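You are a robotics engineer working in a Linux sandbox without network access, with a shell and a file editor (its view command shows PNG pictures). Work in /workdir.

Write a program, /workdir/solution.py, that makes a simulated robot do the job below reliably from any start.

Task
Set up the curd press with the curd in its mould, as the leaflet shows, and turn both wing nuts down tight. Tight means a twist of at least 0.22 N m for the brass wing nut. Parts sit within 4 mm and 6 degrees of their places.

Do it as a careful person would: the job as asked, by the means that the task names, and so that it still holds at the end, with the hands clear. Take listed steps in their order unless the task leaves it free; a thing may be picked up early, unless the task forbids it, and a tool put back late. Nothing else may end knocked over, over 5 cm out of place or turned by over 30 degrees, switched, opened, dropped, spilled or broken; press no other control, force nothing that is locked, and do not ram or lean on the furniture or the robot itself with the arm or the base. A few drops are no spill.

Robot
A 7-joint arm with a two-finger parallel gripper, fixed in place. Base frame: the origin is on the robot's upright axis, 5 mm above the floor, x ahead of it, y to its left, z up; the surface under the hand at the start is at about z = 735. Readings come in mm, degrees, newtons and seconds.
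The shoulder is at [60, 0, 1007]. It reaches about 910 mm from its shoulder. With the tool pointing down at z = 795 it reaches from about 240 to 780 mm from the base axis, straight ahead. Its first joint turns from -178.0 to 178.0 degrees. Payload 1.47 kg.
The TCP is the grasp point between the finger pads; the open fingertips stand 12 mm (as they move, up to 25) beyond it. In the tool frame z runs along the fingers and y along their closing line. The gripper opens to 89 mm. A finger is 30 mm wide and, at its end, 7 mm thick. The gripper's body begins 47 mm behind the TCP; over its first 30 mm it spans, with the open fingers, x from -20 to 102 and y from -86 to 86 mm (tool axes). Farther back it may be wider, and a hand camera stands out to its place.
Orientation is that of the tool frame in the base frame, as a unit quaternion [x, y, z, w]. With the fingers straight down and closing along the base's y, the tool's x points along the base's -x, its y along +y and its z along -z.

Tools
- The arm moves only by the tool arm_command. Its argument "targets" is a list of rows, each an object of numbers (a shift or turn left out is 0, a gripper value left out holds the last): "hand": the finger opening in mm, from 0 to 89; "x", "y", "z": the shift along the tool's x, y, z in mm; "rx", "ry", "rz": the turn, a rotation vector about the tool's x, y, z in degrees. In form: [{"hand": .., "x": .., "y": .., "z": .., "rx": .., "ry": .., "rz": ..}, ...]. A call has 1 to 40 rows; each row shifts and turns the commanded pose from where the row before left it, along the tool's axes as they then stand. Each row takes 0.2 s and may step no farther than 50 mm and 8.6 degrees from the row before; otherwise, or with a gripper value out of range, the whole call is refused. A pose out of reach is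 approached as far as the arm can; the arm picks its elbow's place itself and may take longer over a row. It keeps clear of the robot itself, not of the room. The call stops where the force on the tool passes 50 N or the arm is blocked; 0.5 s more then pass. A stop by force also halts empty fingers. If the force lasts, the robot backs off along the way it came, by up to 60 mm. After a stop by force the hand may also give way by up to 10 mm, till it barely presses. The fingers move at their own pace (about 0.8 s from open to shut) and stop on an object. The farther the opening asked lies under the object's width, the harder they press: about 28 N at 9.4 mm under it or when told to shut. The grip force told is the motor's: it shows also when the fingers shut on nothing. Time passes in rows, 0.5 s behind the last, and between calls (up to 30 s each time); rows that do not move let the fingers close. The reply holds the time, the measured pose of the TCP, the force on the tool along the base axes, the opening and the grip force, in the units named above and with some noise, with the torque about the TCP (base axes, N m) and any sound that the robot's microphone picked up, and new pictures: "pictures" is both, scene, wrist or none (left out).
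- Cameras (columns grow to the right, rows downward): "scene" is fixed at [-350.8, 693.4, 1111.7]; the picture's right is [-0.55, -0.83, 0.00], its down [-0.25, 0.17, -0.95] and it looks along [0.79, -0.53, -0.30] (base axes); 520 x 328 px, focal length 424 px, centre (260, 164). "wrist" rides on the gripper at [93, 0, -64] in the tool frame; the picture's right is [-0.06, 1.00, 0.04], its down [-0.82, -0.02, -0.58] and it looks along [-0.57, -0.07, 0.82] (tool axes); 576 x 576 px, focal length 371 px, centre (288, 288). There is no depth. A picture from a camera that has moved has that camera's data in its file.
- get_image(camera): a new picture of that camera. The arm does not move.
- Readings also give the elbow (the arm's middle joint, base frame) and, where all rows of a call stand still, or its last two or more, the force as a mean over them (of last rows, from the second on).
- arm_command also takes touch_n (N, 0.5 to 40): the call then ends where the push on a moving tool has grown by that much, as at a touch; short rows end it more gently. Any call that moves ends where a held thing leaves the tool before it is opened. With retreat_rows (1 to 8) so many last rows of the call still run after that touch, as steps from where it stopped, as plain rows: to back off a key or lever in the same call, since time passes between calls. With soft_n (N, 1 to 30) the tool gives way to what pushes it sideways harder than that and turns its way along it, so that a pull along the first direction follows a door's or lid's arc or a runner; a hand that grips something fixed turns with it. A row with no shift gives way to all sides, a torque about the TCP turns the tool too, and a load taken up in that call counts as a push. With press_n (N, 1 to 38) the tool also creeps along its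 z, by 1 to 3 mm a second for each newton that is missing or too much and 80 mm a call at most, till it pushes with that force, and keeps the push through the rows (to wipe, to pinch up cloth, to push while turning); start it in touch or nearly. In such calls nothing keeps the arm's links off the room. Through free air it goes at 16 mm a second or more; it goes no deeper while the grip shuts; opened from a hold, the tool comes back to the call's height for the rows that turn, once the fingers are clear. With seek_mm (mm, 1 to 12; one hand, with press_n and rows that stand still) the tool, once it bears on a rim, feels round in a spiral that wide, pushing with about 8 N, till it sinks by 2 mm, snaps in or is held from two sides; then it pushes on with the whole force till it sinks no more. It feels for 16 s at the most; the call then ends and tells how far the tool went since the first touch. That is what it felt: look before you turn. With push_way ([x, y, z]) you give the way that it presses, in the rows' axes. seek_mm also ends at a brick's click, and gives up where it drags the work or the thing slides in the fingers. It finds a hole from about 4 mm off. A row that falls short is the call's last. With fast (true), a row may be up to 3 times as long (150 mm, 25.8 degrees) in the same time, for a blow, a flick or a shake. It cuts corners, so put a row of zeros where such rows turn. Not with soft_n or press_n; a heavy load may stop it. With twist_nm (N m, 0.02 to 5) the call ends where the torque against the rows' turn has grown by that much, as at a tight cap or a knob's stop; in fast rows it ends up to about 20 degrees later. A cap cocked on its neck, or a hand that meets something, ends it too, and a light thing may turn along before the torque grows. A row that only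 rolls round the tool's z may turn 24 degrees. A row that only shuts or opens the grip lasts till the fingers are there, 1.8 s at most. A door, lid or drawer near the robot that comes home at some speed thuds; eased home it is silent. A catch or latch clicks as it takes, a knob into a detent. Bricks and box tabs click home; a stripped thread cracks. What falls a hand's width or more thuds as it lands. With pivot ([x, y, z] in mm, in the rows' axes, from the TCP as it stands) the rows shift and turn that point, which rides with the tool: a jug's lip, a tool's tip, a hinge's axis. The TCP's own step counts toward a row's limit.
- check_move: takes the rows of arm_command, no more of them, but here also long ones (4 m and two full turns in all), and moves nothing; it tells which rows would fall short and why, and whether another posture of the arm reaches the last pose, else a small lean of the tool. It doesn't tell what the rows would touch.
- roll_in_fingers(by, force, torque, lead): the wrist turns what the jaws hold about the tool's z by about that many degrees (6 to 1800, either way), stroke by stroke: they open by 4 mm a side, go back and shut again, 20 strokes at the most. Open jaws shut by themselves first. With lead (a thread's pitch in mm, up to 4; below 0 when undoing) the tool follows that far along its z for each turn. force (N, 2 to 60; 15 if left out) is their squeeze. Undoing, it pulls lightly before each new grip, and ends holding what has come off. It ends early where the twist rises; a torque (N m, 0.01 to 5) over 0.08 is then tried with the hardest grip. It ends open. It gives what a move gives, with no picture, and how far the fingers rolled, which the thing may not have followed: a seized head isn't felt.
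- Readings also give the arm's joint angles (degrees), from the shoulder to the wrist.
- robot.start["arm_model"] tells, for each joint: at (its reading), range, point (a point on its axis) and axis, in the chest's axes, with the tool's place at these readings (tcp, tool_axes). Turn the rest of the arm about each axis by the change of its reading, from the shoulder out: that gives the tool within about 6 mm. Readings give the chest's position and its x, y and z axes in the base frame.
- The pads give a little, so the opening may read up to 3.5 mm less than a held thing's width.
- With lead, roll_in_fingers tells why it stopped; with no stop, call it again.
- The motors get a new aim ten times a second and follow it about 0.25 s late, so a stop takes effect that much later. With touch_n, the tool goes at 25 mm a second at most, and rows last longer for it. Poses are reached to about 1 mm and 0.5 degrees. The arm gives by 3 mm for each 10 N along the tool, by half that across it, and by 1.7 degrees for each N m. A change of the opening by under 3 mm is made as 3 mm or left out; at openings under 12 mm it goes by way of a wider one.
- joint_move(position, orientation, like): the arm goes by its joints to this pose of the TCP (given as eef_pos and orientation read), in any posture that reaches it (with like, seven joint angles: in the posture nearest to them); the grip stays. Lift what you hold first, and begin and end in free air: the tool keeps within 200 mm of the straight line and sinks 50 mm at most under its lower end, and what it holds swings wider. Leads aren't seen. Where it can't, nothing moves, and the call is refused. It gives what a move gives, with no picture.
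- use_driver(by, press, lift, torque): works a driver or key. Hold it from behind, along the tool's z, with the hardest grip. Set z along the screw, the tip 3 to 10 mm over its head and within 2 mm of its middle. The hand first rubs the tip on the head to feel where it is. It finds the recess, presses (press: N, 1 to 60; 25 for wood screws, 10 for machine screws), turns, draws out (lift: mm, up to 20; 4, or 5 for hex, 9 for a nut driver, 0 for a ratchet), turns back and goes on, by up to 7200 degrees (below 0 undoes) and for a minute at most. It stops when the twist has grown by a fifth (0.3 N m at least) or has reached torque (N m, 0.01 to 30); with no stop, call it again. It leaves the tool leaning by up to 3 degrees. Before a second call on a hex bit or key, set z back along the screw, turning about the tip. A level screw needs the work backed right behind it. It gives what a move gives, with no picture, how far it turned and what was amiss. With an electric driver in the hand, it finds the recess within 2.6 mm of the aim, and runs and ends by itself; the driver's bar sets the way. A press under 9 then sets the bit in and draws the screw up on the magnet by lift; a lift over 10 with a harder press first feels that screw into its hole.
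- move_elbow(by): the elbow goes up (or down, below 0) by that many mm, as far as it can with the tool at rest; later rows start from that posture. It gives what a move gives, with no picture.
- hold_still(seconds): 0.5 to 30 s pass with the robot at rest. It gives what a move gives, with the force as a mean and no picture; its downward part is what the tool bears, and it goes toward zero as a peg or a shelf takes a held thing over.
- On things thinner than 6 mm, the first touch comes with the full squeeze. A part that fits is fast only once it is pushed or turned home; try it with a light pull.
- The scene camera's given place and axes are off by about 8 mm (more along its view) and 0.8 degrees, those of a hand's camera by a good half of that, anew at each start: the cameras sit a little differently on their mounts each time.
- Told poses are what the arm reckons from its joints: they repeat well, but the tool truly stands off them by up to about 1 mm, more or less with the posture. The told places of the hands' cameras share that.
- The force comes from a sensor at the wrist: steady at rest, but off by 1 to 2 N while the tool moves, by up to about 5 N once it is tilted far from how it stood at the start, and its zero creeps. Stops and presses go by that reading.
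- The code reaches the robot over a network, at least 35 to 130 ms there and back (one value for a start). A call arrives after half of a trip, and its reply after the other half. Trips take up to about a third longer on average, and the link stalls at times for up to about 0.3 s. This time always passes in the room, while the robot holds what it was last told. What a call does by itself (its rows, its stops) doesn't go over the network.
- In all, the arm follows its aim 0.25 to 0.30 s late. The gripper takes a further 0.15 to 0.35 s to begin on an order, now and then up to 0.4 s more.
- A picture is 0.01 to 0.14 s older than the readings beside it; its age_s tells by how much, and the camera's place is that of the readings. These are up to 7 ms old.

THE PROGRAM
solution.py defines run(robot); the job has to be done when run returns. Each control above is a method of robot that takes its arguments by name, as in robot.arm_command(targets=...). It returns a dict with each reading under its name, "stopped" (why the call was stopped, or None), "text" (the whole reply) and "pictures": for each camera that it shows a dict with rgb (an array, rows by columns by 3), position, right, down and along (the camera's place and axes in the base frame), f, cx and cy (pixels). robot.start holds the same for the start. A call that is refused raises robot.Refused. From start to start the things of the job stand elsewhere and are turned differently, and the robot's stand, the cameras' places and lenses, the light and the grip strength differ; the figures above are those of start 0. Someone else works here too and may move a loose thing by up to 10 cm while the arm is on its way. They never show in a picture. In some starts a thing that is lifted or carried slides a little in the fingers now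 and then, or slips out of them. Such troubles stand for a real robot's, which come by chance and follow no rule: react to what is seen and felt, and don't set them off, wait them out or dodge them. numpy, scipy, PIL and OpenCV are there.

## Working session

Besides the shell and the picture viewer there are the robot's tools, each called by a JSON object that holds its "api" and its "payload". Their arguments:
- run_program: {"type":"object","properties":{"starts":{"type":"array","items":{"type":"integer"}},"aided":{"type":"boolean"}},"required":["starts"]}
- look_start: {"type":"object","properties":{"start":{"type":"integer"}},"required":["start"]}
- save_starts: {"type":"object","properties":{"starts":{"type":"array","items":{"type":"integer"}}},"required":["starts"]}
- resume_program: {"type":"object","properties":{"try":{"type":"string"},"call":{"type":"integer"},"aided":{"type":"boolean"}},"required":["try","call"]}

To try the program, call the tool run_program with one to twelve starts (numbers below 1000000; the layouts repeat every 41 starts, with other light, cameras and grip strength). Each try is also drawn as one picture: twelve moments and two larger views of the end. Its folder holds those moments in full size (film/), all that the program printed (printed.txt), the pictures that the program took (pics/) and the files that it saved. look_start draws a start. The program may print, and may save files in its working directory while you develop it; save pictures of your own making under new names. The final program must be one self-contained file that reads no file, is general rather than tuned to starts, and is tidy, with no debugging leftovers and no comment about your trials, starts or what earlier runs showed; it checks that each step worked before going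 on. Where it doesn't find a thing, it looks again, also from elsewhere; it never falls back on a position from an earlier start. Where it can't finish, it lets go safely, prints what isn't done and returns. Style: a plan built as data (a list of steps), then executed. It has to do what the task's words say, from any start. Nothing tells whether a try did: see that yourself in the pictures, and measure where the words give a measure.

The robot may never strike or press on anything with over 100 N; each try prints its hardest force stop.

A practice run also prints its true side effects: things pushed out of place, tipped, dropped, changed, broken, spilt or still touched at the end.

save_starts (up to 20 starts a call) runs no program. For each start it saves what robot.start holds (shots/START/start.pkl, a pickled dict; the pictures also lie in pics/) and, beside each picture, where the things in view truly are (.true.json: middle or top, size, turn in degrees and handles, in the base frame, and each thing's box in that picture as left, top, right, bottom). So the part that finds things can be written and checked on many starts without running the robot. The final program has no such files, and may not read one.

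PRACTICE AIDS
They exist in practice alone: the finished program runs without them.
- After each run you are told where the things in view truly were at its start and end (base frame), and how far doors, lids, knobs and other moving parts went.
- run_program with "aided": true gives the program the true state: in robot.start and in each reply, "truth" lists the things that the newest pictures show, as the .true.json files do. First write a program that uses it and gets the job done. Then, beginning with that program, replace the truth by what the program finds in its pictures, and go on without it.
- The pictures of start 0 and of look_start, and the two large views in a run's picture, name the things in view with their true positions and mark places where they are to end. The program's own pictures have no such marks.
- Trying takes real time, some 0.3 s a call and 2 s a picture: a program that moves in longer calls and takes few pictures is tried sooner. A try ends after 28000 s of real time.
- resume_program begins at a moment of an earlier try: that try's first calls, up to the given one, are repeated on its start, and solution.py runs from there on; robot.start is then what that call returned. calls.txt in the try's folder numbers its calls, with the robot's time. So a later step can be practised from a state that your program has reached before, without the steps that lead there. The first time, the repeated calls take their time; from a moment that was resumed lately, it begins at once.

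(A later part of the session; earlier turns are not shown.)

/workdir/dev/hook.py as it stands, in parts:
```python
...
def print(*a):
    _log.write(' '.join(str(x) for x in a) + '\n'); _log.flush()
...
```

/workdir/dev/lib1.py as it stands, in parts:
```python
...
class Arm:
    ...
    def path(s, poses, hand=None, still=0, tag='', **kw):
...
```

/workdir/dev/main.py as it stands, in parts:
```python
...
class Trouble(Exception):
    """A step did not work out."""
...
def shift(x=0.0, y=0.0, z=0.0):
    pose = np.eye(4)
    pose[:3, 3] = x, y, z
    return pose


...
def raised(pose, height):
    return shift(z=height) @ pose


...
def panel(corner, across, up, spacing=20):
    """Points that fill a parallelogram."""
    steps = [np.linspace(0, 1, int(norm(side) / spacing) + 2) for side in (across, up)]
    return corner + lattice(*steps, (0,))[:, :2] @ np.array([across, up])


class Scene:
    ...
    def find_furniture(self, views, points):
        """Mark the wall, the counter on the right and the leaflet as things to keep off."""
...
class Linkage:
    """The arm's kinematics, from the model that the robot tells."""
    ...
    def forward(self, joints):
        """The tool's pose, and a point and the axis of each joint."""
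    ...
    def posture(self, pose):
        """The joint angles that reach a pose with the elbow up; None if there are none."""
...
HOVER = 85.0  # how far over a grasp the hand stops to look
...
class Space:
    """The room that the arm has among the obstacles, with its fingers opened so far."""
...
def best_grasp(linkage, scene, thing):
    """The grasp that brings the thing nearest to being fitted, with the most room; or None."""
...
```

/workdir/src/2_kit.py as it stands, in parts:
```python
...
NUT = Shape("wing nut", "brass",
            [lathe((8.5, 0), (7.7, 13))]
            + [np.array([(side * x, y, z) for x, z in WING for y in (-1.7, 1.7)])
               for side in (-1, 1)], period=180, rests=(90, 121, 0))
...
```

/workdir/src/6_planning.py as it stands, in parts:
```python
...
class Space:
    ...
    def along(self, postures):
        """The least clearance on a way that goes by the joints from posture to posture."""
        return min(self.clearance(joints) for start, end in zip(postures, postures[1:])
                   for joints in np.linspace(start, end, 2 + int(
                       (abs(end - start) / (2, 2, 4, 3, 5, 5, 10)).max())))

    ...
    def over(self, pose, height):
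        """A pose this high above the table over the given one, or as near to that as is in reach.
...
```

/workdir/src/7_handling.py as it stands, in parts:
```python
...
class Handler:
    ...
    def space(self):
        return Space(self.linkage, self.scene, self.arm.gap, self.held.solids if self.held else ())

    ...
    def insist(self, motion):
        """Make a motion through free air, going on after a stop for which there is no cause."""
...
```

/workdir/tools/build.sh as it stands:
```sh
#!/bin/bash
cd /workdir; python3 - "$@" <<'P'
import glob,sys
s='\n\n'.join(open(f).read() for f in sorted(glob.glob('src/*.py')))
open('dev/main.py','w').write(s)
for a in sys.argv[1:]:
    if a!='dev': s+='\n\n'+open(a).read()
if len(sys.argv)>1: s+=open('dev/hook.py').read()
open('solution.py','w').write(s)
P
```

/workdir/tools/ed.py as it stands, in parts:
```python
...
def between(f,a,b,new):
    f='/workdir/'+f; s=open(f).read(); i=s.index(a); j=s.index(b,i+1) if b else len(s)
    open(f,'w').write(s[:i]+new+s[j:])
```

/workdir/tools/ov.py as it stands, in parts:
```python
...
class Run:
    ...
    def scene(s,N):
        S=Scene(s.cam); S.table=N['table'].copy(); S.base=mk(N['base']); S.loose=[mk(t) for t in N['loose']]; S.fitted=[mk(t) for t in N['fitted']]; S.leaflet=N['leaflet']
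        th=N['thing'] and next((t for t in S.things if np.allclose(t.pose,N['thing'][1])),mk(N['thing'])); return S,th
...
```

```bash
cd /workdir && cat src/4_scene.py; cat tools/ov.py tools/ed.py dev/hook.py
```

```text
# ---------------------------------------------------------------- the scene

@dataclass(eq=False)
class Thing:
    shape: Shape
    pose: np.ndarray
    scale: float

    @property
    def solids(self):
        return [apply(self.pose, solid * self.scale) for solid in self.shape.solids]

    @property
    def points(self):
        return apply(self.pose, self.shape.points * self.scale)

    @property
    def middle(self):
        points = self.shape.points
        return apply(self.pose, (points.min(axis=0) + points.max(axis=0)) / 2 * self.scale)

    @property
    def foot(self):
        return self.points[:, 2].min()

    def settle(self, levels, rest):
        """Tip it till its axis stands at this angle, and put it on the nearest of the levels."""
        hinge, middle = np.cross(UP, self.pose[:3, 2]) + 1e-6 * self.pose[:3, 0], self.middle
        self.pose = turn(*unit(hinge) * (rest - tilt(self.pose))) @ self.pose
        if lies(self.pose) and not self.shape.period:  # a round thing is rolled till its y is level
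            self.pose = self.pose @ turn(z=azimuth(self.pose[2]))
        self.pose = shift(*middle - self.middle) @ self.pose
        self.pose = raised(self.pose, min(np.subtract(levels, self.foot), key=abs))


def panel(corner, across, up, spacing=20):
    """Points that fill a parallelogram."""
    steps = [np.linspace(0, 1, int(norm(side) / spacing) + 2) for side in (across, up)]
    return corner + lattice(*steps, (0,))[:, :2] @ np.array([across, up])


class Scene:
    """Where things are, as far as the pictures have shown."""

    def __init__(self, camera):
        self.camera = camera
        self.table = shift(300, 0, NOMINAL_TABLE_Z)  # its middle; x points away from the robot
        self.base = None
        self.loose, self.fitted = [], []
        self.doubted, self.missed = [], []  # things that weren't taken, and tool poses that failed
        self.leaflet, self.furniture = [], np.zeros((0, 3))
        self.places = self.bareness = None

    @property
    def level(self):
        return self.table[2, 3]

    @property
    def scale(self):
        return self.base.scale if self.base else 1.0

    @property
    def things(self):
        return [self.base] + self.fitted + self.loose if self.base else []

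    def learn_tint(self, views):
        """The table is the greenest large surface within reach."""
        grid = level_grid(shift(z=self.level), 800, 800, 10)
        within = abs(norm(grid[..., :2]) - 600) < 200
        tones = np.vstack([sample(view.tones, view.project(grid))
                           [within & (sample(view.clear, view.project(grid)) > 0.99)]
                           for view in views])
        tones = tones[tones[:, 2] > np.median(tones[:, 2]) - 0.7]
        redness = tones[:, 0] + 0.3 * tones[:, 1]
        greenest = tones[redness < np.percentile(redness, 15)]
        self.camera.table_tone = commonest(tones, np.median(greenest, axis=0))

    def find_table(self, views):
        grid = level_grid(shift(300, 0, self.level), 1100, 1300, 10)
        shown = evidence(views, "table", grid, [view.clear for view in views])
        shown *= np.interp(norm(grid[..., :2]), (750, 1150), (1, 0.2))  # a wall may look alike
        attitudes = [turn(z=yaw) for yaw in np.arange(0, 180, 1.5)]
        places = likeliest_places(TABLE.solids, attitudes, shown, grid, 1)
        if not places:
            raise Trouble("the table is not to be seen")
        self.table = places[0] @ turn(z=0 if places[0][:2, 0] @ places[0][:2, 3] > 0 else 180)

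    def find_furniture(self, views, points):
        """Mark the wall, the counter on the right and the leaflet as things to keep off."""
        back_right = apply(self.table, (290, -540, 0))
        panels = [panel(back_right, 1080 * self.table[:3, 1], 400 * UP, 30),
                  panel(back_right, -700 * self.table[:3, 0], 185 * UP)]
        local = apply(inverse(self.table), points)
        points = points[(abs(local - (0, 0, 175)) < (280, 530, 125)).all(axis=1)]
        if len(points) >= 20:
            corner, across, slope = self.find_leaflet(views, points)
            panels.append(panel(corner, across, slope, 15))
            self.leaflet = [panel(corner, across, slope, 1000)]
            for share, end in itertools.product(np.linspace(0.1, 1, 10), (corner, corner + across)):
                panels.append(np.linspace(end + share * slope, end + share * slope * (1, 1, 0), 14))
        self.furniture = np.vstack(panels)

    def find_leaflet(self, views, points):
        """A lower corner and the two sides of the sloping sheet that most of the points lie on."""
        triples = np.random.default_rng(0).choice(points, (300, 3))
        normals = unit(np.cross(triples[:, 1] - triples[:, 0], triples[:, 2] - triples[:, 0]))
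        near = abs(((points - triples[:, :1]) * normals[:, None]).sum(2)) < 4
        sheet = points[near[(near.sum(1) * norm(normals[:, :2]).round()).argmax()]]
        middle = sheet.mean(axis=0)
        normal = np.linalg.svd(sheet - middle, full_matrices=False)[2][2]
        across = unit(np.cross(UP, normal))
        slope = np.cross(normal, across)
        middle -= slope * (middle[2] - self.level) / slope[2]
        ends = []
        for way in (-across, across):  # each end is where some view shows the table instead
            steps = np.percentile((sheet - middle) @ way, 97) + np.arange(0, 200, 4)
            grid = middle + steps[:, None, None] * way + np.arange(10, 60, 5)[:, None] * slope
            bare = np.max([evidence([view], "table", grid, [view.clear]).mean(1)
                           for view in views], axis=0) > 0.6
            ends.append(middle + way * steps[np.r_[bare[:-1], True].argmax()])
        return ends[0], ends[1] - ends[0], slope * LEAFLET_ASPECT * norm(ends[1] - ends[0])

    def find_bare_places(self, views):
        """Note how far each place on the table is from its edges and from unknown things."""
        grid = level_grid(self.table, 280, 530, 10)
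        bare = evidence(views, "table", grid, self.masks(views), unseen=1) > 0.25
        bare = cv2.morphologyEx(np.uint8(bare), cv2.MORPH_CLOSE, np.ones((3, 3)))
        away = cv2.distanceTransform(np.pad(bare, 1), cv2.DIST_L2, 3)[1:-1, 1:-1]
        self.places, self.bareness = grid.reshape(-1, 3), 10 * away.ravel()

    def obstacles(self, without=()):
        """Points on everything that stands on or by the table."""
        return np.vstack([self.furniture] + [
            apply(thing.pose, np.vstack(thing.shape.solids + thing.shape.skin) * thing.scale)
            for thing in self.things if thing not in without])

    def masks(self, views, thing=None):
        """For each view, 0 where a known thing hides this one (or, without one, anything)."""
        masks = []
        for view in views:
            solids = list(self.leaflet) if thing is None else []
            for other in self.things:
                if thing is None or other is not thing and self.in_front(other, thing, view):
                    solids += other.solids
            masks.append(view.clear * (1 - view.cover(solids, 2)))
        return masks

    @staticmethod
    def in_front(one, other, view):
        if abs(one.foot - other.foot) > 8 or norm((one.middle - other.middle)[:2]) < 15:
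            return one.foot > other.foot
        eye = origin(view.pose)
        return norm((one.middle - eye)[:2]) < norm((other.middle - eye)[:2])

    def match(self, thing, views, unseen=0.0):
        """How well the views show the thing at its pose, from 0 to 1."""
        share = agreement(thing.shape, thing.pose, thing.scale, views, self.masks(views, thing))
        return unseen if share is None else share

    def presence(self, thing, views):
        """The share of the thing's place in the views that has its colour."""
        covers = [view.cover(thing.solids) * mask for view, mask in zip(views, self.masks(views, thing))]
        coloured = [cover * view.likeness(thing.shape.colour) for view, cover in zip(views, covers)]
        return np.sum(coloured) / max(np.sum(covers), 1)

    def refine(self, thing, views, freedom, **options):
        thing.pose, thing.scale = fit(thing.shape, thing.pose, thing.scale, views,
                                      self.masks(views, thing), freedom, **options)

    def candidates(self, shape, rest, views, masks):
        """The likeliest places for a part that lies on the table, turned by rest."""
        model = Thing(shape, turn(x=rest), self.scale)
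        centred = shift(*-model.middle) @ model.pose
        height = model.middle[2] - model.foot
        grid = level_grid(raised(self.table, height), 285, 525, 5 if shape is BASE else 2.5)
        yaws = np.arange(0, 360 if rest % 180 else shape.period or 1, 5 if shape.rims else 15)
        covered = 1 - evidence(views, "table", grid, masks, unseen=1)
        coloured = cv2.morphologyEx(evidence(views, shape.colour, grid, masks), cv2.MORPH_CLOSE,
                                    np.ones((19, 19) if shape is MOULD else (1, 1)))  # dark inside
        shown = np.float32(covered * coloured * (norm(grid[..., :2]) < 1060))
        places = likeliest_places([solid * self.scale for solid in shape.solids],
                                  [turn(z=yaw) @ centred for yaw in yaws], shown, grid, 3)
        return [Thing(shape, place, self.scale) for place in places]

    def find(self, shape, views):
        """The thing of this shape, not yet known, that the views show best; or None."""
        masks, best, best_merit = self.masks(views), None, 0.35
        for rest in shape.rests:
            for rank, thing in enumerate(self.candidates(shape, rest, views, masks)):
                seen = [view for view in views if view.shows(thing.middle)]
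                if not seen:
                    continue
                self.refine(thing, seen, [10, 10, 3, 0, 0, 10, 0], reaches=(10, 6, 3, 2))
                doubts = rank + (rest != shape.rests[0]) + sum(
                    other.shape is shape and norm(other.middle - thing.middle) < 15
                    for other in self.doubted)
                merit = self.match(thing, seen) * 0.87 ** doubts
                if merit > best_merit:
                    best, best_merit = thing, merit
        return best

    def take_stock(self, views):
        """Forget the loose parts that the views show to be gone, and find the missing ones."""
        for thing in list(self.loose):
            if self.match(thing, views, unseen=1) < 0.3:
                self.loose.remove(thing)
        known = [thing.shape for thing in self.things]
        for shape in LOOSE_PARTS:
            if shape in known:
                known.remove(shape)
            elif thing := self.find(shape, views):
                self.loose.append(thing)

    def track(self, thing, views):
        """Measure a loose thing anew. False if the views don't show it about where it was."""
        levels = [self.level, self.level + SLATE_TOP * self.scale, max(thing.foot, self.level + 30)]
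        known, middle, options = thing.pose, thing.middle, []
        for rest in sorted(thing.shape.rests, key=lambda rest: abs(rest - tilt(known))):
            toppled = rest and not lies(known)
            if toppled and options[0][0] > 0.6:
                break
            for yaw in range(0, 360, 40) if toppled else [0]:
                thing.pose = shift(*middle) @ turn(z=yaw) @ shift(*-middle) @ known
                for rise, reaches in ((3, (20, 14, 8, 4, 2)), (0, (4, 2, 2))):
                    thing.settle(levels, rest)
                    self.refine(thing, views, [6, 6, rise, 0, 0, 10, 0], reaches=reaches)
                unusual = rest != thing.shape.rests[0]
                options.append((self.match(thing, views) - 0.08 * unusual, thing.pose))
        merit, resting = max(options, key=lambda option: option[0])
        thing.pose = resting
        self.refine(thing, views, [6, 6, 3, 2, 2, 10, 0], reaches=(14, 8, 4, 2, 2))  # it may lean
        gain = self.match(thing, views) - merit - 0.1 * (thing.shape in (NUT, SPACER))
        if gain < 0.1 or norm(rotation_vector(thing.pose @ inverse(resting))[:2]) < 6:
            thing.pose = resting
        if thing.shape.hollow and not lies(thing.pose) and self.upside_down(thing, views[-1]):
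            thing.settle(levels, 180)
        return (self.match(thing, views) > 0.32 and self.match(thing, views[-1:]) > 0.2
                and not self.lacks_holes(thing, views[-1]))

    @staticmethod
    def lacks_holes(thing, view):
        """Whether a bar is light where its holes should be: it has shifted along its length."""
        contrasts = []
        for x in (-ROD_X, ROD_X) if thing.shape is BAR else ():
            pixels = view.project(apply(thing.pose, lattice((x,), (0, -11, 11), (18,)) * thing.scale))
            if sample(view.clear, pixels).all():
                hole, *beside = sample(view.tones, pixels)[:, 2]
                contrasts.append(min(beside) - hole)
        return max(contrasts, default=1) < 0.25

    @staticmethod
    def top_light(thing, view, rings):
        """How much brighter than the table a round thing's top is, at some shares of its radius."""
        radius, _, height = thing.shape.points.max(axis=0) * thing.scale
        face = apply(thing.pose, np.vstack([circle(radius * share, height) for share in rings]))
        return (sample(view.tones, view.project(face)) - view.table_tone)[:, 2]

    def upside_down(self, thing, view):
        """Whether a standing, hollow thing has the wrong end up. The open end is partly dark."""
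        light = self.top_light(thing, view, (0.2, 0.4, 0.7, 0.85))
        return (np.ptp(np.percentile(light, (10, 90))) > 0.65) != (thing.shape.hollow == "top")

    def has_moved(self, thing, view, limit, hidden=()):
        """Whether one picture, less some solids in the way, shows a thing so far off its place."""
        masks = [self.masks([view], thing)[0] * (1 - view.cover(hidden, 5))]
        found, _ = fit(thing.shape, thing.pose, thing.scale, [view], masks, [4, 4, 0, 0, 0, 0, 0],
                       reaches=(24, 16, 8, 4))
        before, after = (agreement(thing.shape, pose, thing.scale, [view], masks) or 0
                         for pose in (thing.pose, found))
        return (norm(origin(found) - origin(thing.pose)) > limit and before < max(after - 0.1, 0.2)
                or self.lacks_holes(thing, view))

    def move_press(self, pose):
        """The base stands at this pose now, with all that is on it."""
        pose = raised(pose, self.base.pose[2, 3] - pose[2, 3])
        if pose[:3, 0] @ self.base.pose[:3, 0] < 0:
            pose = pose @ turn(z=180)
        change = pose @ inverse(self.base.pose)
        for thing in [self.base] + self.fitted:
            thing.pose = change @ thing.pose
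import sys,time,pickle; sys.path[:0]=['/workdir/tools','/workdir/dev']
from common import load_run,glob,Rot
from main import *
import main
np.set_printoptions(precision=1,suppress=True,linewidth=200)
SH={s.name:s for s in [BASE]+LOOSE_PARTS}
TN={'press base':'curd press base','drip dish':'steel drip dish','mould':'white mould','curd':'round curd','follower':'blue follower disc','pusher block':'wooden pusher block','pressure bar':'pressure bar','spacer':'black spacer','wing nut':'brass wing nut'}
def err(th,tr):
    ts=[t for t in tr or [] if t['name']==TN[th.shape.name]]
    if not ts: return np.full(4,np.nan)
    t=min(ts,key=lambda t:norm(th.middle-t['centre'])); e=th.middle-t['centre']; e[2]=th.foot-t['foot_top_z'][0]
    return np.r_[e,wrap(2*(azimuth(th.pose[:3,0])-t['yaw']))/2*bool(th.shape.period)]
mk=lambda t:t and Thing(SH[t[0]],t[1].copy(),t[2])
class Run:
    def __init__(s,name):
        d='/workdir/runs/'+name; s.name=name; s.calls=load_run(d); s.notes=[]; f=open(d+'/notes.pkl','rb')
        while True:
            try: s.notes.append(pickle.load(f))
            except EOFError: break
        s.cam=Camera(*s.notes[-1]['cam']) if s.notes else Camera()
        s.pics=[i for i,c in enumerate(s.calls) if 'wrist' in c[2]['pictures']]
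    def view(s,i):
        r=s.calls[i][2]; T=shift(*r['eef_pos']); T[:3,:3]=Rot.from_quat(r['orientation']).as_matrix()
        v=View(s.cam,r['pictures']['wrist'],T,r['finger_gap']); v.truth=r.get('truth'); v.n=i; return v
    def before(s,n,k=1): return [s.view(i) for i in [i for i in s.pics if i<=n][-k:]]
    def scene(s,N):
        S=Scene(s.cam); S.table=N['table'].copy(); S.base=mk(N['base']); S.loose=[mk(t) for t in N['loose']]; S.fitted=[mk(t) for t in N['fitted']]; S.leaflet=N['leaflet']
        th=N['thing'] and next((t for t in S.things if np.allclose(t.pose,N['thing'][1])),mk(N['thing'])); return S,th
def tile(v,th=None,size=230,text='',half=None,at=None):
    if th is None: c,h,pts=np.array([288,288]),288,[]
    else:
        pts=v.project(np.vstack([outline(v,th.solids,6)[0]]+[apply(th.pose,r*th.scale) for r in th.shape.rims]))
        q=np.clip(pts,0,576); c=((q.min(0)+q.max(0))/2).astype(int); h=int(np.ptp(q,axis=0).max()*.6)+8
    if at is not None: c=np.clip(v.project(at).astype(int),0,576)
    h=half or h
    im=cv2.resize(np.pad(v.rgb[...,::-1],((h,h),(h,h),(0,0)))[c[1]:c[1]+2*h,c[0]:c[0]+2*h],(size,size),interpolation=cv2.INTER_CUBIC if size>2*h else cv2.INTER_AREA)
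    for u in pts: cv2.circle(im,tuple(int(x) for x in np.round((u-c+h+.5)*size/2/h-.5)),1 if size>300 else 0,(0,0,255),-1)
    im=im[::-1,::-1].copy(); cv2.putText(im,f'{v.n} {text}',(2,12),0,.42,(0,255,255)); return im
def sheet(ims,cols=8):
    ims=ims+[ims[0]*0]*(-len(ims)%cols); cv2.imwrite('/workdir/pics/a.png',np.vstack([np.hstack(ims[i:i+cols]) for i in range(0,len(ims),cols)]))
if __name__=='__main__':
    import re
    ims=[]
    for name in sys.argv[1].split(','):
        R=Run(name)
        for N in R.notes:
            if re.search(sys.argv[2],f"#{N['n']} {N['text']} {(N['thing'] or N['held'] or [''])[0]}"):
                for v in R.before(N['n'],int(sys.argv[3]) if N['thing'] else 1):
                    th=mk(N['thing'] or N['held'])
                    if th and not N['thing']: th.pose=v.tool@th.pose
                    ims.append(tile(v,th,int(sys.argv[4]),N['text'][:12]))
    sheet(ims,min(len(ims),1800//int(sys.argv[4])))
def sub(f,*pairs):
    f='/workdir/'+f; s=open(f).read()
    for a,b in zip(pairs[::2],pairs[1::2]):
        assert a in s,(f,a); s=s.replace(a,b)
    open(f,'w').write(s)
def between(f,a,b,new):
    f='/workdir/'+f; s=open(f).read(); i=s.index(a); j=s.index(b,i+1) if b else len(s)
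    open(f,'w').write(s[:i]+new+s[j:])


# ---- development hook (not part of the final program)
import pickle as _pk, time as _tm, traceback as _tb
_log = open('log.txt', 'w')
def print(*a):
    _log.write(' '.join(str(x) for x in a) + '\n'); _log.flush()
class _Rec:
    def __init__(s, r):
        s._r = r; s.start = r.start; s.Refused = r.Refused; s._n = 0; s._f = open('rec.pkl', 'wb'); s._put('start', {}, r.start); s.truth = r.start.get('truth')
    def _put(s, name, kw, rep):
        d = dict(rep); d['pictures'] = {c: {k: (v if k != 'rgb' else int(v.astype(np.int64).sum())) for k, v in p.items()} for c, p in rep.get('pictures', {}).items()}
        _pk.dump((name, kw, d), s._f); s._f.flush()
    def __getattr__(s, name):
        f = getattr(s._r, name)
        def call(**kw):
            try: rep = f(**kw)
            except s.Refused as e:
                print(f'REFUSED {name}', np.array(kw.get('position', 0)), np.array(kw.get('like', 0)).round(), e); raise
            s._n += 1; s._put(name, kw, rep); s.truth = rep.get('truth')
            if 'eef_pos' in rep:
                o = {k: v for k, v in kw.items() if k not in ('targets', 'position', 'orientation', 'like')}
                x = {k: v for k, v in rep.items() if 'sound' in k or 'heard' in k or 'went' in k}
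                print(f"  #{s._n} {name[0]} t{rep['time']}", rep['eef_pos'], 'F', rep.get('mean force', rep['force']), 'Tz', rep['wrist_torque'][2], 'gap', rep['finger_gap'], rep['finger_force'], [int(j) for j in rep['joint angles']], o or '', (rep['stopped'] or '').split(';')[0].replace('the force on the tool changed by as much as was asked', 'TOUCH'), x or '')
            return rep
        return call
_TN={'press base':'curd press base','drip dish':'steel drip dish','mould':'white mould','curd':'round curd','follower':'blue follower disc','pusher block':'wooden pusher block','pressure bar':'pressure bar','spacer':'black spacer','wing nut':'brass wing nut'}
np.set_printoptions(precision=1,suppress=True,linewidth=200)
_notes=open('notes.pkl','wb')
def _err(r,th):
    ts=[t for t in (r.truth or []) if t['name']==_TN[th.shape.name]]
    if not ts: return ''
    t=min(ts,key=lambda t:norm(th.middle-t['centre'])); e=th.middle-t['centre']; e[2]=th.foot-t['foot_top_z'][0]
    return f"ERR {e} yaw {wrap(2*(azimuth(th.pose[:3,0])-t['yaw']))/2*bool(th.shape.period):.1f} truetilt {t['tilt']}"
def note(h,text,thing=None):
    r=h.arm.robot; o=''
    if thing: o=f"{thing.shape.name} {thing.middle} foot {thing.foot-h.scene.level:.1f} tilt {tilt(thing.pose):.0f} s {thing.scale:.3f} "+_err(r,thing)
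    elif h.held:
        H=h.held; o='held '+_err(r,Thing(H.shape,h.arm.tool@H.pose,H.scale))
    print(f'N#{r._n}',text,o)
    f=lambda t:t and (t.shape.name,t.pose,t.scale); S=h.scene
    _pk.dump(dict(n=r._n,text=text,thing=f(thing),held=f(h.held),base=f(S.base),loose=[f(t) for t in S.loose],fitted=[f(t) for t in S.fitted],table=S.table,leaflet=S.leaflet,cam=(S.camera.correction,S.camera.table_tone)),_notes); _notes.flush()
_run = run
def run(robot):
    try: _run(_Rec(robot))
    except Exception:
        print("CRASH", ' | '.join(l.strip() for l in _tb.format_exc().split('\n') if l.strip() and l.strip()[0] not in '~^' and not l.strip().startswith('File'))[-400:])
    print('cpu', _tm.process_time())
```

```bash
cd /workdir && cat src/8_job.py; cat src/2_kit.py | sed -n 1,90p; sed -n 1,30p src/1_geometry.py
```

```text
# ---------------------------------------------------------------- the job

TIGHT = 0.45  # N m, with a margin over what the task asks
BEARING = 0.12  # N m; a nut that runs free takes less
FREE_RUN = 1400  # so far a nut turns for certain before it meets its spacer
SLIDE = 15.0  # so far a part may have slid down in the fingers
WIDE_SEARCH = (32, 32, 24, 24, 16, 16, 8, 4)
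ATTEMPTS = 8


@dataclass(frozen=True)
class Seat:
    """Where a part goes, in the base's frame and at nominal size."""
    shape: Shape
    height: float
    entry: float  # how far over its seat it meets what guides it
    x: float = 0.0
    guide: Shape = BASE  # the part that centres it
    play: float = 0.8  # how far it may be aimed off that part's middle
    tolerance: float = 3.0  # how far off it may be seen to sit


@dataclass
class Thread:
    """How the hand turns a nut: in strokes of half a turn, all from the same heading."""
    start: np.ndarray  # the tool at the start of a stroke, in the base's frame
    rolled: float = 0.0  # how far this stroke has got
    turned: float = 0.0  # in all
    bears: bool = False  # the nut was last felt to bear on its spacer


class Job(Handler):
    """The steps of the plan. Each one raises Trouble unless it is seen or felt to have worked."""

    def __init__(self, robot):
        super().__init__(robot)
        self.attempt = 0  # how often the present step has failed
        self.threads = {}  # by seat

    # finding the work

    def survey(self):
        arm, scene = self.arm, self.scene
        scene.base, scene.loose = None, []
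        self.rise(max(0, scene.level + 350 - arm.tool[2, 3]))
        views = self.sweep(self.attempt)
        scene.learn_tint(views)
        scene.find_table(views)
        scene.base = self.spot_base(views)
        near = self.circle_base()
        points = calibrate(scene.camera, views + near)
        scene.refine(scene.base, views + near, [20, 20, 20, 0, 0, 10, 10], reaches=WIDE_SEARCH)
        scene.refine(scene.base, near, [5, 5, 5, 0, 0, 2, 2])
        note(self, f"base {scene.match(scene.base, near)}", scene.base)
        if scene.match(scene.base, near) < 0.5:
            raise Trouble("the press base is not to be seen")
        scene.table[2, 3] = scene.base.foot
        scene.find_table(views)
        scene.find_furniture(views + near, points)
        scene.take_stock(views + near)
        scene.find_bare_places(views + near)
        self.feel_table()

    def spot_base(self, views):
        bases = self.scene.candidates(BASE, 0, views, [view.clear for view in views])
        if not bases:
            raise Trouble("the press base is not to be seen")
        return bases[0]

    def circle_base(self):
        """Pictures of the base from all round, with the wrist alone turning."""
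        middle = origin(self.scene.base.pose)
        over = self.space().over(shift(*middle) @ hand_pose(self.linkage.bearing(middle)), 300)
        if over is None:
            raise Trouble("the press base is out of reach")
        return [self.look_from(over @ turn(z=-roll)) for roll in range(-150, 151, 60)]

    def feel_table(self):
        self.arm.fingers(20)
        space = self.space()
        poses = [shift(*place + tip_reach(20) * UP) @ hand_pose(heading)
                 for place in free_places(self.linkage, self.scene, 20)[self.attempt % 3:][:1]
                 for heading in range(0, 360, 30)]
        if not poses:
            raise Trouble("no bare place is to be seen on the table")
        pose = max(poses, key=lambda pose: space.descent(pose, HOVER)[0])
        self.travel(raised(pose, HOVER))
        left = 8 + self.lower(raised(pose, 8))
        if left < 10:
            left = self.lower(pose, 8, 0.5, force=2.5)
        note(self, f"table felt {left:.2f} level {self.scene.level:.2f} loose {len(self.scene.loose)}")
        self.rise(HOVER)
        if abs(left) > 4:
            raise Trouble("the table isn't felt where it was seen")
        self.scene.table[2, 3] += left

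    def check_press(self, view):
        load = [apply(view.tool, solid) for solid in self.held.solids] if self.held else []
        if self.scene.has_moved(self.scene.base, view, 8, load):
            raise Trouble("the press isn't where it was")

    def relocate_press(self):
        """Measure the press anew; look for it all over if it has gone from its place."""
        scene, base = self.scene, self.scene.base
        self.arm.fingers(89)
        for lost in (False, True):
            if lost:
                scene.move_press(self.spot_base(self.sweep(self.attempt)).pose)
            views, pose = self.circle_base(), base.pose
            for reaches in (WIDE_SEARCH, (4, 2, 2)):
                pose, _ = fit(BASE, pose, base.scale, views, scene.masks(views, base),
                              [20, 20, 0, 0, 0, 10, 0], reaches=reaches)
            if (agreement(BASE, pose, base.scale, views, scene.masks(views, base)) or 0) > 0.45:
                scene.move_press(pose)
                note(self, "base", scene.base)
                return
        raise Trouble("the press base is not to be seen")

    # putting the press together

    def seat_pose(self, seat, play=np.inf):
        """The pose of a seat, or the nearest to it within some play of the part that guides."""
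        pose = self.scene.base.pose @ shift(*np.array([seat.x, 0, seat.height]) * self.scene.scale)
        for thing in self.scene.fitted:
            if thing.shape is seat.guide:
                off = pose[:2, 3] - thing.pose[:2, 3]
                pose[:2, 3] = thing.pose[:2, 3] + unit(off) * min(norm(off), play)
        return pose

    def mount(self, seat):
        """Put a part on its seat. If it left the fingers over there, see first how it fell."""
        shape, pose = seat.shape, self.seat_pose(seat, seat.play)
        if shape in self.last_seen and norm((self.last_seen[shape] - origin(pose))[:2]) < 20:
            self.last_seen.pop(shape)
            thing = Thing(shape, pose, self.scene.scale)
        else:
            thing = self.deliver(seat)
        if shape is NUT:
            self.feel_for_nut(seat)
        else:
            self.inspect(seat, thing)
        self.scene.fitted.append(thing)

    def deliver(self, seat):
        arm, scene, shape = self.arm, self.scene, seat.shape
        self.fetch(shape)
        height, room = (ROD_TOP - seat.height) * scene.scale + 25, self.grasp.grip.room * 0.7
        pose = best_delivery(self.linkage, scene, self.held, self.seat_pose(seat, seat.play),
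                             height, arm.gap + room, 180 * (shape is NUT))
        thing = Thing(shape, pose @ self.held.pose, scene.scale)
        if shape is NUT:
            self.threads[seat] = Thread(inverse(scene.base.pose) @ pose)
        view = self.look_from(raised(pose, height))
        note(self, "over seat")
        self.check_press(view)
        self.bring_home(seat, pose)
        if shape is NUT:  # the rod is where it was felt
            self.threads[seat].start[:2, 3] = (inverse(scene.base.pose) @ arm.tool)[:2, 3]
        self.let_go(room)
        self.rise(max(height, 50))
        return thing

    def bring_home(self, seat, pose):
        """Lower the held part into what guides it, feeling for the way in where it catches."""
        arm, shape, entry = self.arm, seat.shape, seat.entry * self.scene.scale
        gate = raised(pose, entry + SLIDE)
        if self.lower(gate) > 3:
            raise Trouble(f"the {shape.name} met something on its way down")
        arm.settle(gate)
        note(self, "gate")
        if shape is CURD:  # the fingers don't fit into the mould: it slides the rest of the way
            pose = raised(pose, entry + 3 - self.held.pose[2, 3] + tip_reach(arm.gap))
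        left = self.lower(pose, 0 if shape in (CURD, SPACER) else 6, 1.5, 3)
        if left > 7 and shape is not CURD:
            note(self, f"caught {left:.1f}")
            arm.command([STILL] * 5, press_n=5, seek_mm=3)
            self.check_hold()
            left = arm.tool[2, 3] - pose[2, 3]
        note(self, f"left {left:.1f}")
        lowest = -10 if shape is SPACER else -4  # a spacer may tip the bar
        if not lowest < left < (8 if shape is NUT else SLIDE):
            raise Trouble(f"the {shape.name} didn't come to rest on its seat")

    def inspect(self, seat, thing):
        """See from two sides that a part is on its seat. If it is off, it is to be taken again."""
        scene, shape = self.scene, thing.shape
        self.arm.fingers(89)
        scene.loose.append(thing)
        views = []
        for _ in range(2):
            views += map(self.look_from, self.opposite(thing.middle, self.arm.tool))
        scene.refine(thing, views, [3, 3, 1, 0, 0, 10 * bool(shape.period), 0])
        off = norm((origin(thing.pose) - origin(self.seat_pose(seat))) * (1, 1, 0.5))
        note(self, f"fitted off {off:.1f} match {scene.match(thing, views)} {scene.presence(thing, views)}", thing)
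        if shape is CURD:  # its outline is hidden, but an empty mould is dark inside
            seen = np.median([scene.top_light(thing, view, (0.2, 0.5)) for view in views]) > -0.68
        else:
            seen = scene.match(thing, views) > 0.28
        if seen and off > seat.tolerance + 0.4 * self.attempt:
            raise Trouble(f"the {shape.name} sits off its seat")
        scene.loose.remove(thing)
        if not seen:
            raise Trouble(f"the {shape.name} isn't seen on its seat")

    def feel_for_nut(self, seat):
        if seat not in self.threads:
            raise Trouble("the wing nut isn't on its rod")
        self.take_nut(self.threads[seat])
        self.leave_nut(self.threads[seat])

    # turning the nuts

    def stroke_pose(self, thread, more=0.0):
        """The tool on the nut's hub, when it has turned by so much more."""
        sunk = min(thread.turned + more, 8.5 * 360) / 360 * THREAD_PITCH * self.scene.scale
        return self.scene.base.pose @ thread.start @ shift(z=sunk) @ turn(z=thread.rolled + more)

    def open_past_wings(self):
        self.arm.fingers(WING_TIPS.width * self.scene.scale + 12)

    def shut_on_hub(self, thread):
        """Grip the nut. If it has turned by itself and its wings lie across, turn after it."""
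        arm, hub = self.arm, HUB.width * self.scene.scale
        for _ in range(3):
            arm.settle(self.stroke_pose(thread))
            arm.fingers(0)
            if hub - 3.5 < arm.gap < hub + 8:
                return
            across = arm.gap > hub
            self.open_past_wings()
            if not across:
                break
            note(self, "wings across")
            thread.rolled = (thread.rolled - 60) % 180
        raise Trouble("the fingers didn't shut on the wing nut's hub")

    def take_nut(self, thread):
        self.open_past_wings()
        self.travel(raised(self.stroke_pose(thread), 50))
        if self.lower(self.stroke_pose(thread)) > 3:
            raise Trouble("the fingers didn't get round the wing nut")
        self.shut_on_hub(thread)

    def ease_off(self, thread):
        """Open the fingers. If they bore on the wings, the next grip is taken short of them."""
        thread.rolled -= 8 * (self.arm.twist > 0.2)
        self.open_past_wings()

    def leave_nut(self, thread):
        self.ease_off(thread)
        self.rise(50)

    def turn_nut(self, thread, angle, step, **options):
        rolled = self.arm.roll(angle, origin(self.stroke_pose(thread, angle)), step, **options)
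        thread.rolled, thread.turned = thread.rolled + rolled, thread.turned + rolled

    def stroke(self, thread, angle, step, twist):
        """Turn on by an angle at most, with a new grip if due. True if the twist was reached."""
        arm = self.arm
        if thread.rolled > 175:
            self.ease_off(thread)
            thread.rolled -= 180
            arm.roll(-180, origin(self.stroke_pose(thread)), 20)
            self.shut_on_hub(thread)
        self.turn_nut(thread, min(angle, 180 - thread.rolled, 36 * step), step,
                      twist_nm=float(np.clip(twist - arm.twist, 0.1, twist)))
        return "torque" in (arm.stopped or "")

    def withstands(self, thread, twist):
        """Whether the nut, urged on by single degrees, bears this twist with the arm at rest."""
        for _ in range(8):
            self.turn_nut(thread, 0.8, 1)
            if self.arm.twist > twist:
                return True
        return False

    def turn_down(self, thread, goal):
        """Turn a nut till it has made the goal in all, very slowly wherever it bears.

        True if it got tight before that.
        """
        arm, tight = self.arm, TIGHT - 0.02 * self.attempt
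        self.take_nut(thread)
        firm = False
        for _ in range(80):
            left, free = goal - thread.turned, thread.turned < FREE_RUN
            if firm or left < 5:
                note(self, f"{'tight' if firm else 'run'} {thread.turned:.0f} {arm.twist}")
                self.leave_nut(thread)
                return firm
            if thread.bears:
                reached = self.stroke(thread, left, 0.5, tight)
                firm = reached and self.withstands(thread, tight - 0.03)
            else:
                reached = self.stroke(thread, left, 15 if free else 3, BEARING) and not free
            thread.bears = reached or arm.twist > BEARING
            if arm.twist > 2 * BEARING and not firm:  # the press itself may be what turns
                self.check_press(arm.look())
        raise Trouble("the wing nut doesn't run down its thread")

    def run_down(self, seat, turns):
        """Spin a nut most of the way down. On its own it would only tip the bar."""
        thread = self.threads[seat]
        if self.turn_down(thread, 360 * turns) and thread.turned < FREE_RUN:
            raise Trouble("the wing nut jams on its thread")

    def tighten(self):
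        """Give the nuts a turn each by turns, till both are tight and the first one still is."""
        firm = []
        for thread in list(self.threads.values()) * 10:
            firm.append(self.turn_down(thread, thread.turned + 360))
            if firm[-3:] == [True] * 3:
                return
        raise Trouble("a wing nut turns without getting tight")

    def withdraw(self):
        self.arm.fingers(89)
        self.come_clear()

    def recover(self):
        self.come_clear()
        if self.scene.places is not None:
            self.relocate_press()


FIRST_NUT, SECOND_NUT = (Seat(NUT, THREAD_START, 11, x) for x in (-ROD_X, ROD_X))
PLAN = [
    ("look the table over", Job.survey),
    ("put the drip dish in the ring", Job.mount, Seat(DISH, 40, 6, tolerance=2.5)),
    ("stand the mould in the dish", Job.mount, Seat(MOULD, 44, 6, 0, DISH, play=2, tolerance=2)),
    ("put the curd in the mould", Job.mount, Seat(CURD, 48, 62, guide=MOULD, tolerance=15)),
    ("lay the follower on the curd", Job.mount, Seat(FOLLOWER, 90, 20, guide=MOULD)),
    ("set the pusher block over the knob", Job.mount, Seat(BLOCK, 102, 26, guide=FOLLOWER)),
    ("slide the bar over the rods", Job.mount, Seat(BAR, 148, 55)),
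    ("put on the first spacer", Job.mount, Seat(SPACER, 166.5, 36.5, -ROD_X, tolerance=6)),
    ("put on the second spacer", Job.mount, Seat(SPACER, 166.5, 36.5, ROD_X, tolerance=6)),
    ("put on the first wing nut", Job.mount, FIRST_NUT),
    ("run the first wing nut down", Job.run_down, FIRST_NUT, 5.0),
    ("put on the second wing nut", Job.mount, SECOND_NUT),
    ("run the second wing nut down", Job.run_down, SECOND_NUT, 5.5),
    ("tighten both wing nuts evenly", Job.tighten),
    ("take the hand away", Job.withdraw),
]


def carry_out(job, failures, text, action, *arguments):
    """Do one step of the plan, trying again where it fails. True if it got done."""
    print("==", text)
    for job.attempt in range(ATTEMPTS):
        try:
            if job.attempt:
                job.recover()
            action(job, *arguments)
            return True
        except failures as failure:
            print(f"{text}: {failure}")
    return False


def run(robot):
    job, failures = Job(robot), (Trouble, robot.Refused)
    for number, step in enumerate(PLAN):
        if not carry_out(job, failures, *step):
            carry_out(job, failures, "let go", Job.withdraw)
            print("Not done:", "; ".join(text for text, *_ in PLAN[number:-1]))
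            return
    print("The press is set up and both wing nuts are tight.")
# ---------------------------------------------------------------- the kit
# Nominal sizes, each from the middle of the part's underside. The kit's scale is measured.

NOMINAL_TABLE_Z, SLATE_TOP, LEAFLET_ASPECT = 735.0, 6.0, 0.8
ROD_X, ROD_TOP, BASE_TOP = 85.0, 203.0, 40.0
THREAD_START, THREAD_PITCH = 192.0, 1.25
WING = [(7, 3), (19, 11), (22, 17), (22, 20.5), (19.5, 23), (16.5, 23), (7, 12.5)]


@dataclass(frozen=True, eq=False)
class Shape:
    name: str
    colour: str
    solids: list  # convex pieces, as points; together they make the outline
    rims: list = field(default_factory=list)  # circular edges that face up
    period: int = 0  # the turn about z after which it looks the same; 0 if it is round
    rests: tuple = (0,)  # the turns about x in which it can lie, the likeliest first
    skin: list = field(default_factory=list)  # points on it, where its corners lie far apart
    hollow: str = ""  # which of two like ends is open

    @cached_property
    def points(self):
        return np.vstack(self.solids)


TABLE = Shape("table", "table", [lattice((-280, 280), (-530, 530), (0,))], period=180)
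BASE = Shape("press base", "wood",
             [np.vstack([lattice((-125, 125), (-85, 85), (3, 37)),
                         lattice((-123, 123), (-83, 83), (0, 40))])],
             [circle(3.3, ROD_TOP, x) for x in (-ROD_X, ROD_X)], 180,
             skin=[lattice(np.linspace(-125, 125, 26), np.linspace(-85, 85, 18), (BASE_TOP,))]
             + [circle(4, z, x, 4) for x in (-ROD_X, ROD_X) for z in np.arange(ROD_TOP, 40, -8)])
DISH = Shape("drip dish", "steel", [lathe((30, 0), (55, 21), (54.5, 22))])  # its wall mirrors
MOULD = Shape("mould", "white", [lathe((32.5, 0), (33.5, 1), (33.5, 66))],
              rests=(0, 90), hollow="top")
CURD = Shape("curd", "cream", [lathe((26, 0), (28.3, 5), (29, 21), (28.3, 37), (26, 42))],
             rests=(0, 90))
FOLLOWER = Shape("follower", "blue", [lathe((28.3, 0), (29.3, 1), (29.3, 11), (28.3, 12)),
                                      lathe((11, 12), (11, 35), (9, 38))], rests=(0, 127, 90))
BLOCK = Shape("pusher block", "wood", [lathe((21.5, 0), (21.5, 44.5), (20, 46))],
              rests=(0, 90), hollow="bottom")
BAR = Shape("pressure bar", "wood", [lattice((-112, 112), (-18, 18), (0, 18))],
            [circle(5, 18, x) for x in (-ROD_X, ROD_X)], 180,
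            skin=[lattice(np.linspace(-112, 112, 29), (-18, 0, 18), (18,))])
SPACER = Shape("spacer", "black", [lathe((10.3, 0), (11, 1), (11, 17), (10.3, 18))], rests=(0, 90))
NUT = Shape("wing nut", "brass",
            [lathe((8.5, 0), (7.7, 13))]
            + [np.array([(side * x, y, z) for x, z in WING for y in (-1.7, 1.7)])
               for side in (-1, 1)], period=180, rests=(90, 121, 0))
LOOSE_PARTS = [BAR, DISH, MOULD, CURD, FOLLOWER, BLOCK, NUT, NUT, SPACER, SPACER]  # largest first


@dataclass(frozen=True)
class Grip:
    """A way to hold a part. The fingers may pitch about their closing line."""
    width: float
    height: float  # of the point between the pads, on the part's axis
    depth: float  # how far the fingertips pass that point
    room: float  # how much wider the fingers open
    headings: tuple = tuple(range(0, 360, 15))
    pitch: int = 180  # how far they may pitch off the part's axis
    floor: float = 0.0  # the fingers have to stay above this height
    aside: float = 0.0  # how far off the axis the point lies, along the closing line
    along: float = 0.0  # and how far along the part's x
    cant: float = 0.0  # of the closing line
    slack: float = 0.0  # how much narrower it may turn out
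    offset: float = 0.0  # how far off the pads' middle it may be held where room is short


def end_grips(width, height, cant=90, slack=0):
    """The grips that close along a part's axis, for one that lies on its side."""
    return [Grip(width, height, 9, 14, (0, 180)[:1 + (cant < 90)], cant=side * cant, offset=11,
                 slack=slack) for side in (1, -1)]


RIM = Grip(5.2, 15, 6, 12, pitch=0, aside=51.9, cant=9)
HUB = Grip(16.8, 9, 5, 18, (0, 180), offset=8)
WING_TIPS = Grip(43.3, 18.5, 9, 13, (90, 270), offset=8)
# The first grip of each part is the one for fitting it; the others only move it.
GRIPS = {
    DISH: [RIM],
    MOULD: [Grip(66.8, 54, 7, 20), *end_grips(66, 33)],
    CURD: [Grip(58, 27, 8, 20, slack=7), *end_grips(42, 21, slack=7)],
    FOLLOWER: [Grip(22, 28, 7, 20, pitch=90, floor=12), Grip(58.5, 8, 6, 16, offset=8)],
    BLOCK: [Grip(42.8, 34, 8, 18), *end_grips(46, 23), *end_grips(56, 23, 72, slack=10)],
    BAR: [Grip(36, 11, 8, 16, (0, 180), along=along) for along in (0, -35, 35)],
    SPACER: [Grip(22, 11, 7, 14, offset=8), Grip(22, 16.5, 6, 14), *end_grips(18, 9),
             *end_grips(23, 9, 70, slack=5)],
    NUT: [HUB, WING_TIPS, *end_grips(21.5, 10.7, slack=9), *end_grips(23.5, 8.6, 59, slack=11)],
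}
"""Set up the curd press as its leaflet shows and turn both wing nuts down tight.

Lengths are in mm and angles in degrees. A pose is a 4 x 4 matrix in the robot's base frame.
"""
import itertools
from dataclasses import dataclass, field
from functools import cached_property, lru_cache

import cv2
import numpy as np
from scipy.optimize import least_squares
from scipy.spatial import ConvexHull, cKDTree
from scipy.spatial.transform import Rotation


class Trouble(Exception):
    """A step did not work out."""


# ---------------------------------------------------------------- geometry

UP = np.array([0.0, 0.0, 1.0])


def shift(x=0.0, y=0.0, z=0.0):
    pose = np.eye(4)
    pose[:3, 3] = x, y, z
    return pose
```

```bash
cd /workdir && cp -r src bak/src_027 && cat > /tmp/e1.py <<'EOF'
import sys; sys.path.insert(0,'/workdir/tools')
from ed import *
between('src/6_planning.py','    def route(self','@dataclass(eq=False)\nclass Grasp','''    def detour(self, start, end):
        """The posture, about halfway between two, by way of which there is the most room."""
        halfways = [(start + end) / 2 + (swing, nod, 0, 0, 0, 0, 0)
                    for swing in (0, -6, 6) for nod in (0, -8)]
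        return max(halfways, key=lambda halfway: self.along([start, halfway, end]))

    def ways(self, start, joints, goal):
        """Lists of postures that lead to a goal: ever higher ones, then the same with detours."""
        for bent, height in itertools.product((False, True), (0, 200, 290, 370, 450)):
            stops = [self.over(end, height) for end in (start, goal)
                     if end[2, 3] < self.level + height - 10]
            way = [joints]
            for end in (self.linkage.posture(stop) for stop in stops + [goal] if stop is not None):
                way += [self.detour(way[-1], end), end] if bent else [end]
            yield way

    def route(self, start, joints, goal):
        """The postures on the plainest clear way to a goal."""
        end = self.linkage.posture(goal)
        if end is None:
            raise Trouble("a place is out of reach")
        enough = min(30, self.clearance(joints) - 3, self.clearance(end) - 3)
        best, best_clearance = None, min(5, enough)
        for way in self.ways(start, joints, goal):
            clearance = self.along(way)
            if clearance >= enough:
                return way
            if clearance > best_clearance:
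                best, best_clearance = way, clearance
        if best is None:
            raise Trouble("the arm has no clear way")
        return best


''')
between('src/7_handling.py','        for stop in self.space().route','    def swing(self','''        way = self.space().route(self.arm.tool, self.arm.joints, goal)
        for start, end in zip(way, way[1:]):
            pitch = (end - start)[1::2].sum()  # long swings are made in parts
            parts = 1 + int(max(abs(pitch) / 45, abs(end - start)[0] / 70))
            for joints in np.linspace(start, end, parts + 1)[1:]:
                pose = goal if np.allclose(joints, way[-1]) else self.linkage.forward(joints)[0]
                self.insist(lambda: self.swing(pose, joints))

''')
EOF
python3 /tmp/e1.py && tools/build.sh dev && cat > /tmp/t34.py <<'EOF'
import sys; sys.path.insert(0,'/workdir/tools')
from ov import *
R=Run('027_start34')
print([(N['n'],N['text']) for N in R.notes][-22:])
EOF
python3 /tmp/t34.py; grep -n -v '^  #' runs/027_start34/log.txt | tail -32 | cut -c1-170; cat tools/t7.py | head -40
```

```text
[(356, 'gate'), (357, 'left 1.4'), (364, 'fitted off 0.8 match 0.7094273567199707 0.7684974670410156'), (370, 'tracked'), (374, 'gripped'), (378, 'over rest'), (388, 'tracked'), (392, 'gripped'), (397, 'over rest'), (410, 'tracked'), (414, 'gripped'), (419, 'over seat'), (421, 'gate'), (422, 'left 1.1'), (484, 'run 1800 0.03'), (505, 'base'), (523, 'base'), (540, 'base'), (558, 'base'), (576, 'base'), (593, 'base'), (610, 'base')]
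447:N#370 tracked wing nut [601.1 100.4 755.6] foot 0.0 tilt 90 s 1.030 ERR [ 1.1  0.4 -0.2] yaw -2.1 truetilt 90
452:N#374 gripped held ERR [ 1.  -0.6  0.8] yaw -0.9 truetilt 90
457:N#378 over rest held ERR [1.4 1.  0.4] yaw -1.3 truetilt 90
468:N#388 tracked wing nut [242.5 516.6 755.6] foot 0.0 tilt 90 s 1.030 ERR [2.5 0.6 4.8] yaw 0.5 truetilt 90
473:N#392 gripped held ERR [1.6 0.5 4.8] yaw 0.4 truetilt 90
479:N#397 over rest held ERR [ 1.4  0.1 -0.5] yaw 10.9 truetilt 0
493:N#410 tracked wing nut [283.  474.4 758.7] foot 0.0 tilt 0 s 1.030 ERR [ 1.   0.4 -0.2] yaw 0.5 truetilt 0
498:N#414 gripped held ERR [ 0.6 -0.1 -0.2] yaw 0.2 truetilt 0
504:N#419 over seat held ERR [ 0.8 -0.5  0.3] yaw -0.0 truetilt 0
507:N#421 gate held ERR [ 0.5 -0.6 -0.3] yaw -0.5 truetilt 0
509:N#422 left 1.1 held ERR [ 0.9 -0.8 -0.1] yaw -0.0 truetilt 0
519:== run the first wing nut down
573:N#484 run 1800 0.03 
576:== put on the second wing nut
582:put on the second wing nut: the arm has no clear way
597:N#505 base press base [508.9 357.2 766.7] foot -0.8 tilt 0 s 1.030 ERR [ 0.9  0.2 -0.9] yaw -0.1 truetilt 0
602:put on the second wing nut: the arm has no clear way
617:N#523 base press base [508.8 357.2 766.7] foot -0.8 tilt 0 s 1.030 ERR [ 0.8  0.2 -0.9] yaw -0.2 truetilt 0
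621:put on the second wing nut: the arm has no clear way
636:N#540 base press base [509.  357.1 766.7] foot -0.8 tilt 0 s 1.030 ERR [ 1.   0.1 -0.9] yaw -0.1 truetilt 0
641:put on the second wing nut: the arm has no clear way
656:N#558 base press base [509.  357.2 766.7] foot -0.8 tilt 0 s 1.030 ERR [ 1.   0.2 -0.9] yaw -0.1 truetilt 0
661:put on the second wing nut: the arm has no clear way
676:N#576 base press base [508.9 357.2 766.7] foot -0.8 tilt 0 s 1.030 ERR [ 0.9  0.2 -0.9] yaw -0.1 truetilt 0
680:put on the second wing nut: the arm has no clear way
695:N#593 base press base [509.  357.2 766.7] foot -0.8 tilt 0 s 1.030 ERR [ 1.   0.2 -0.9] yaw -0.1 truetilt 0
699:put on the second wing nut: the arm has no clear way
714:N#610 base press base [508.9 357.2 766.7] foot -0.8 tilt 0 s 1.030 ERR [ 0.9  0.2 -0.9] yaw -0.1 truetilt 0
718:put on the second wing nut: the arm has no clear way
719:== let go
722:Not done: put on the second wing nut; run the second wing nut down; tighten both wing nuts evenly
723:cpu 70.997104976
# t7.py: how often is a dropped part that came to rest against something graspable?
import sys; sys.path.insert(0,'/workdir/tools')
from ov import *
rng=np.random.default_rng(1)
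def desc(g): return '-' if g is None else f"{g.cost:.0f}"
R=Run('024_start24'); L=Linkage(R.calls[0][2]); N=[N for N in R.notes if N['n']==241][0]; S,th=R.scene(N); g=best_grasp(L,S,th); print('024_24',desc(g),g and (g.grip.width,180-tilt(g.pose),Space(L,S,g.opening,without=[th]).descent(g.pose,85)))
for name in sys.argv[2:]:
    R=Run(name); L=Linkage(R.calls[0][2])
    for sh,rest in eval(sys.argv[1]):
        N=[N for N in R.notes if N['text']=='tracked' and N['thing'][0]==sh.name][0]; o=[]; t0=time.time()
        while len(o)<8:
            S,th=R.scene(N); ob=S.obstacles([th]); tree=cKDTree(ob[ob[:,2]<S.level+45,:2]); a=rng.uniform(0,360)
            th.pose=moved_to(turn(z=a+rng.normal(0,15)+(rng.uniform(0,360) if sh.period or rest%90 else 0))@turn(x=rest),origin(th.pose)); th.settle([S.level],rest)
            for k in range(200):
                if tree.query(th.points[:,:2])[0].min()<4: break
                th.pose=shift(*2*direction(a))@th.pose
            else: continue
            g=best_grasp(L,S,th); near=min(S.things,key=lambda t:1e9 if t is th else norm(np.vstack([t.points]+[apply(t.pose,p*t.scale) for p in t.shape.skin])-th.middle).min())
            o.append(desc(g)+('' if g else near.shape.name[-4:]+'%.0f'%L.distance(th.middle)))
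        print(name,sh.name,rest,*o,'%.0fs'%(time.time()-t0),flush=True)
```

```bash
cd /workdir && cat > /tmp/t34.py <<'EOF'
import sys; sys.path.insert(0,'/workdir/tools')
from ov import *
R=Run('027_start34'); N=[N for N in R.notes if N['n']==505][0]; S,_=R.scene(N); L=Linkage(R.calls[0][2])
S.find_furniture([],np.zeros((0,3)))
c=S.leaflet[0]; print(c)
S.furniture=np.vstack([S.furniture,panel(c[0],c[2]-c[0],c[1]-c[0],15)])
th=[t for t in S.loose if t.shape is NUT][0]; print(th.middle)
g=best_grasp(L,S,th); print(g.cost,L.posture(g.pose))
for n in (507,508,509,510):
    r=R.calls[n][2]; T=shift(*r['eef_pos']); T[:3,:3]=Rot.from_quat(r['orientation']).as_matrix()
    sp=Space(L,S,r['finger_gap']); t0=time.time()
    try:
        w=sp.route(T,np.array(r['joint angles']),raised(g.pose,HOVER)); print(n,np.array(w),sp.along(w),time.time()-t0)
    except Trouble as e: print(n,e,time.time()-t0)
EOF
python3 /tmp/t34.py
```

```text
[[ 473.4  641.9  746.1]
 [ 602.7  764.8 1053. ]
 [ 779.2  320.3  746.1]
 [ 908.5  443.3 1053. ]]
[866.6  45.4 755. ]
286.31059266804044 [  6.1  63.    0.   66.3 -90.1  24.9 109.1]
507 [[  3.8  39.3  -2.2  56.6   1.8  64.1  -1.3]
 [ 11.   38.1  -1.1  64.3 -39.3  44.7  48.6]
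 [  6.2  52.8   0.   71.9 -80.5  25.4  98.5]] 11.279027276720612 1.3590078353881836
508 [[  3.5  48.1  -1.9  54.5   2.   57.4  -1.5]
 [ 10.8  42.5  -0.9  63.2 -39.2  41.4  48.5]
 [  6.2  52.8   0.   71.9 -80.5  25.4  98.5]] 14.724977246070324 0.3701751232147217
509 [[  3.5  48.1  -1.9  54.6   2.   57.2  -1.5]
 [ 10.8  42.5  -0.9  63.3 -39.2  41.3  48.5]
 [  6.2  52.8   0.   71.9 -80.5  25.4  98.5]] 14.707783783477666 0.31060075759887695
510 [[  2.7  57.5  -1.   25.1   1.2  77.3  -0.9]
 [  3.1  44.6  -0.5  37.8   0.6  79.6  13.8]
 [  3.6  47.7   0.   50.5   0.   81.8  28.4]
 [ 10.9  50.2   0.   61.2 -40.2  53.6  63.5]
 [  6.2  52.8   0.   71.9 -80.5  25.4  98.5]] 9.405764947941215 0.9377872943878174
```

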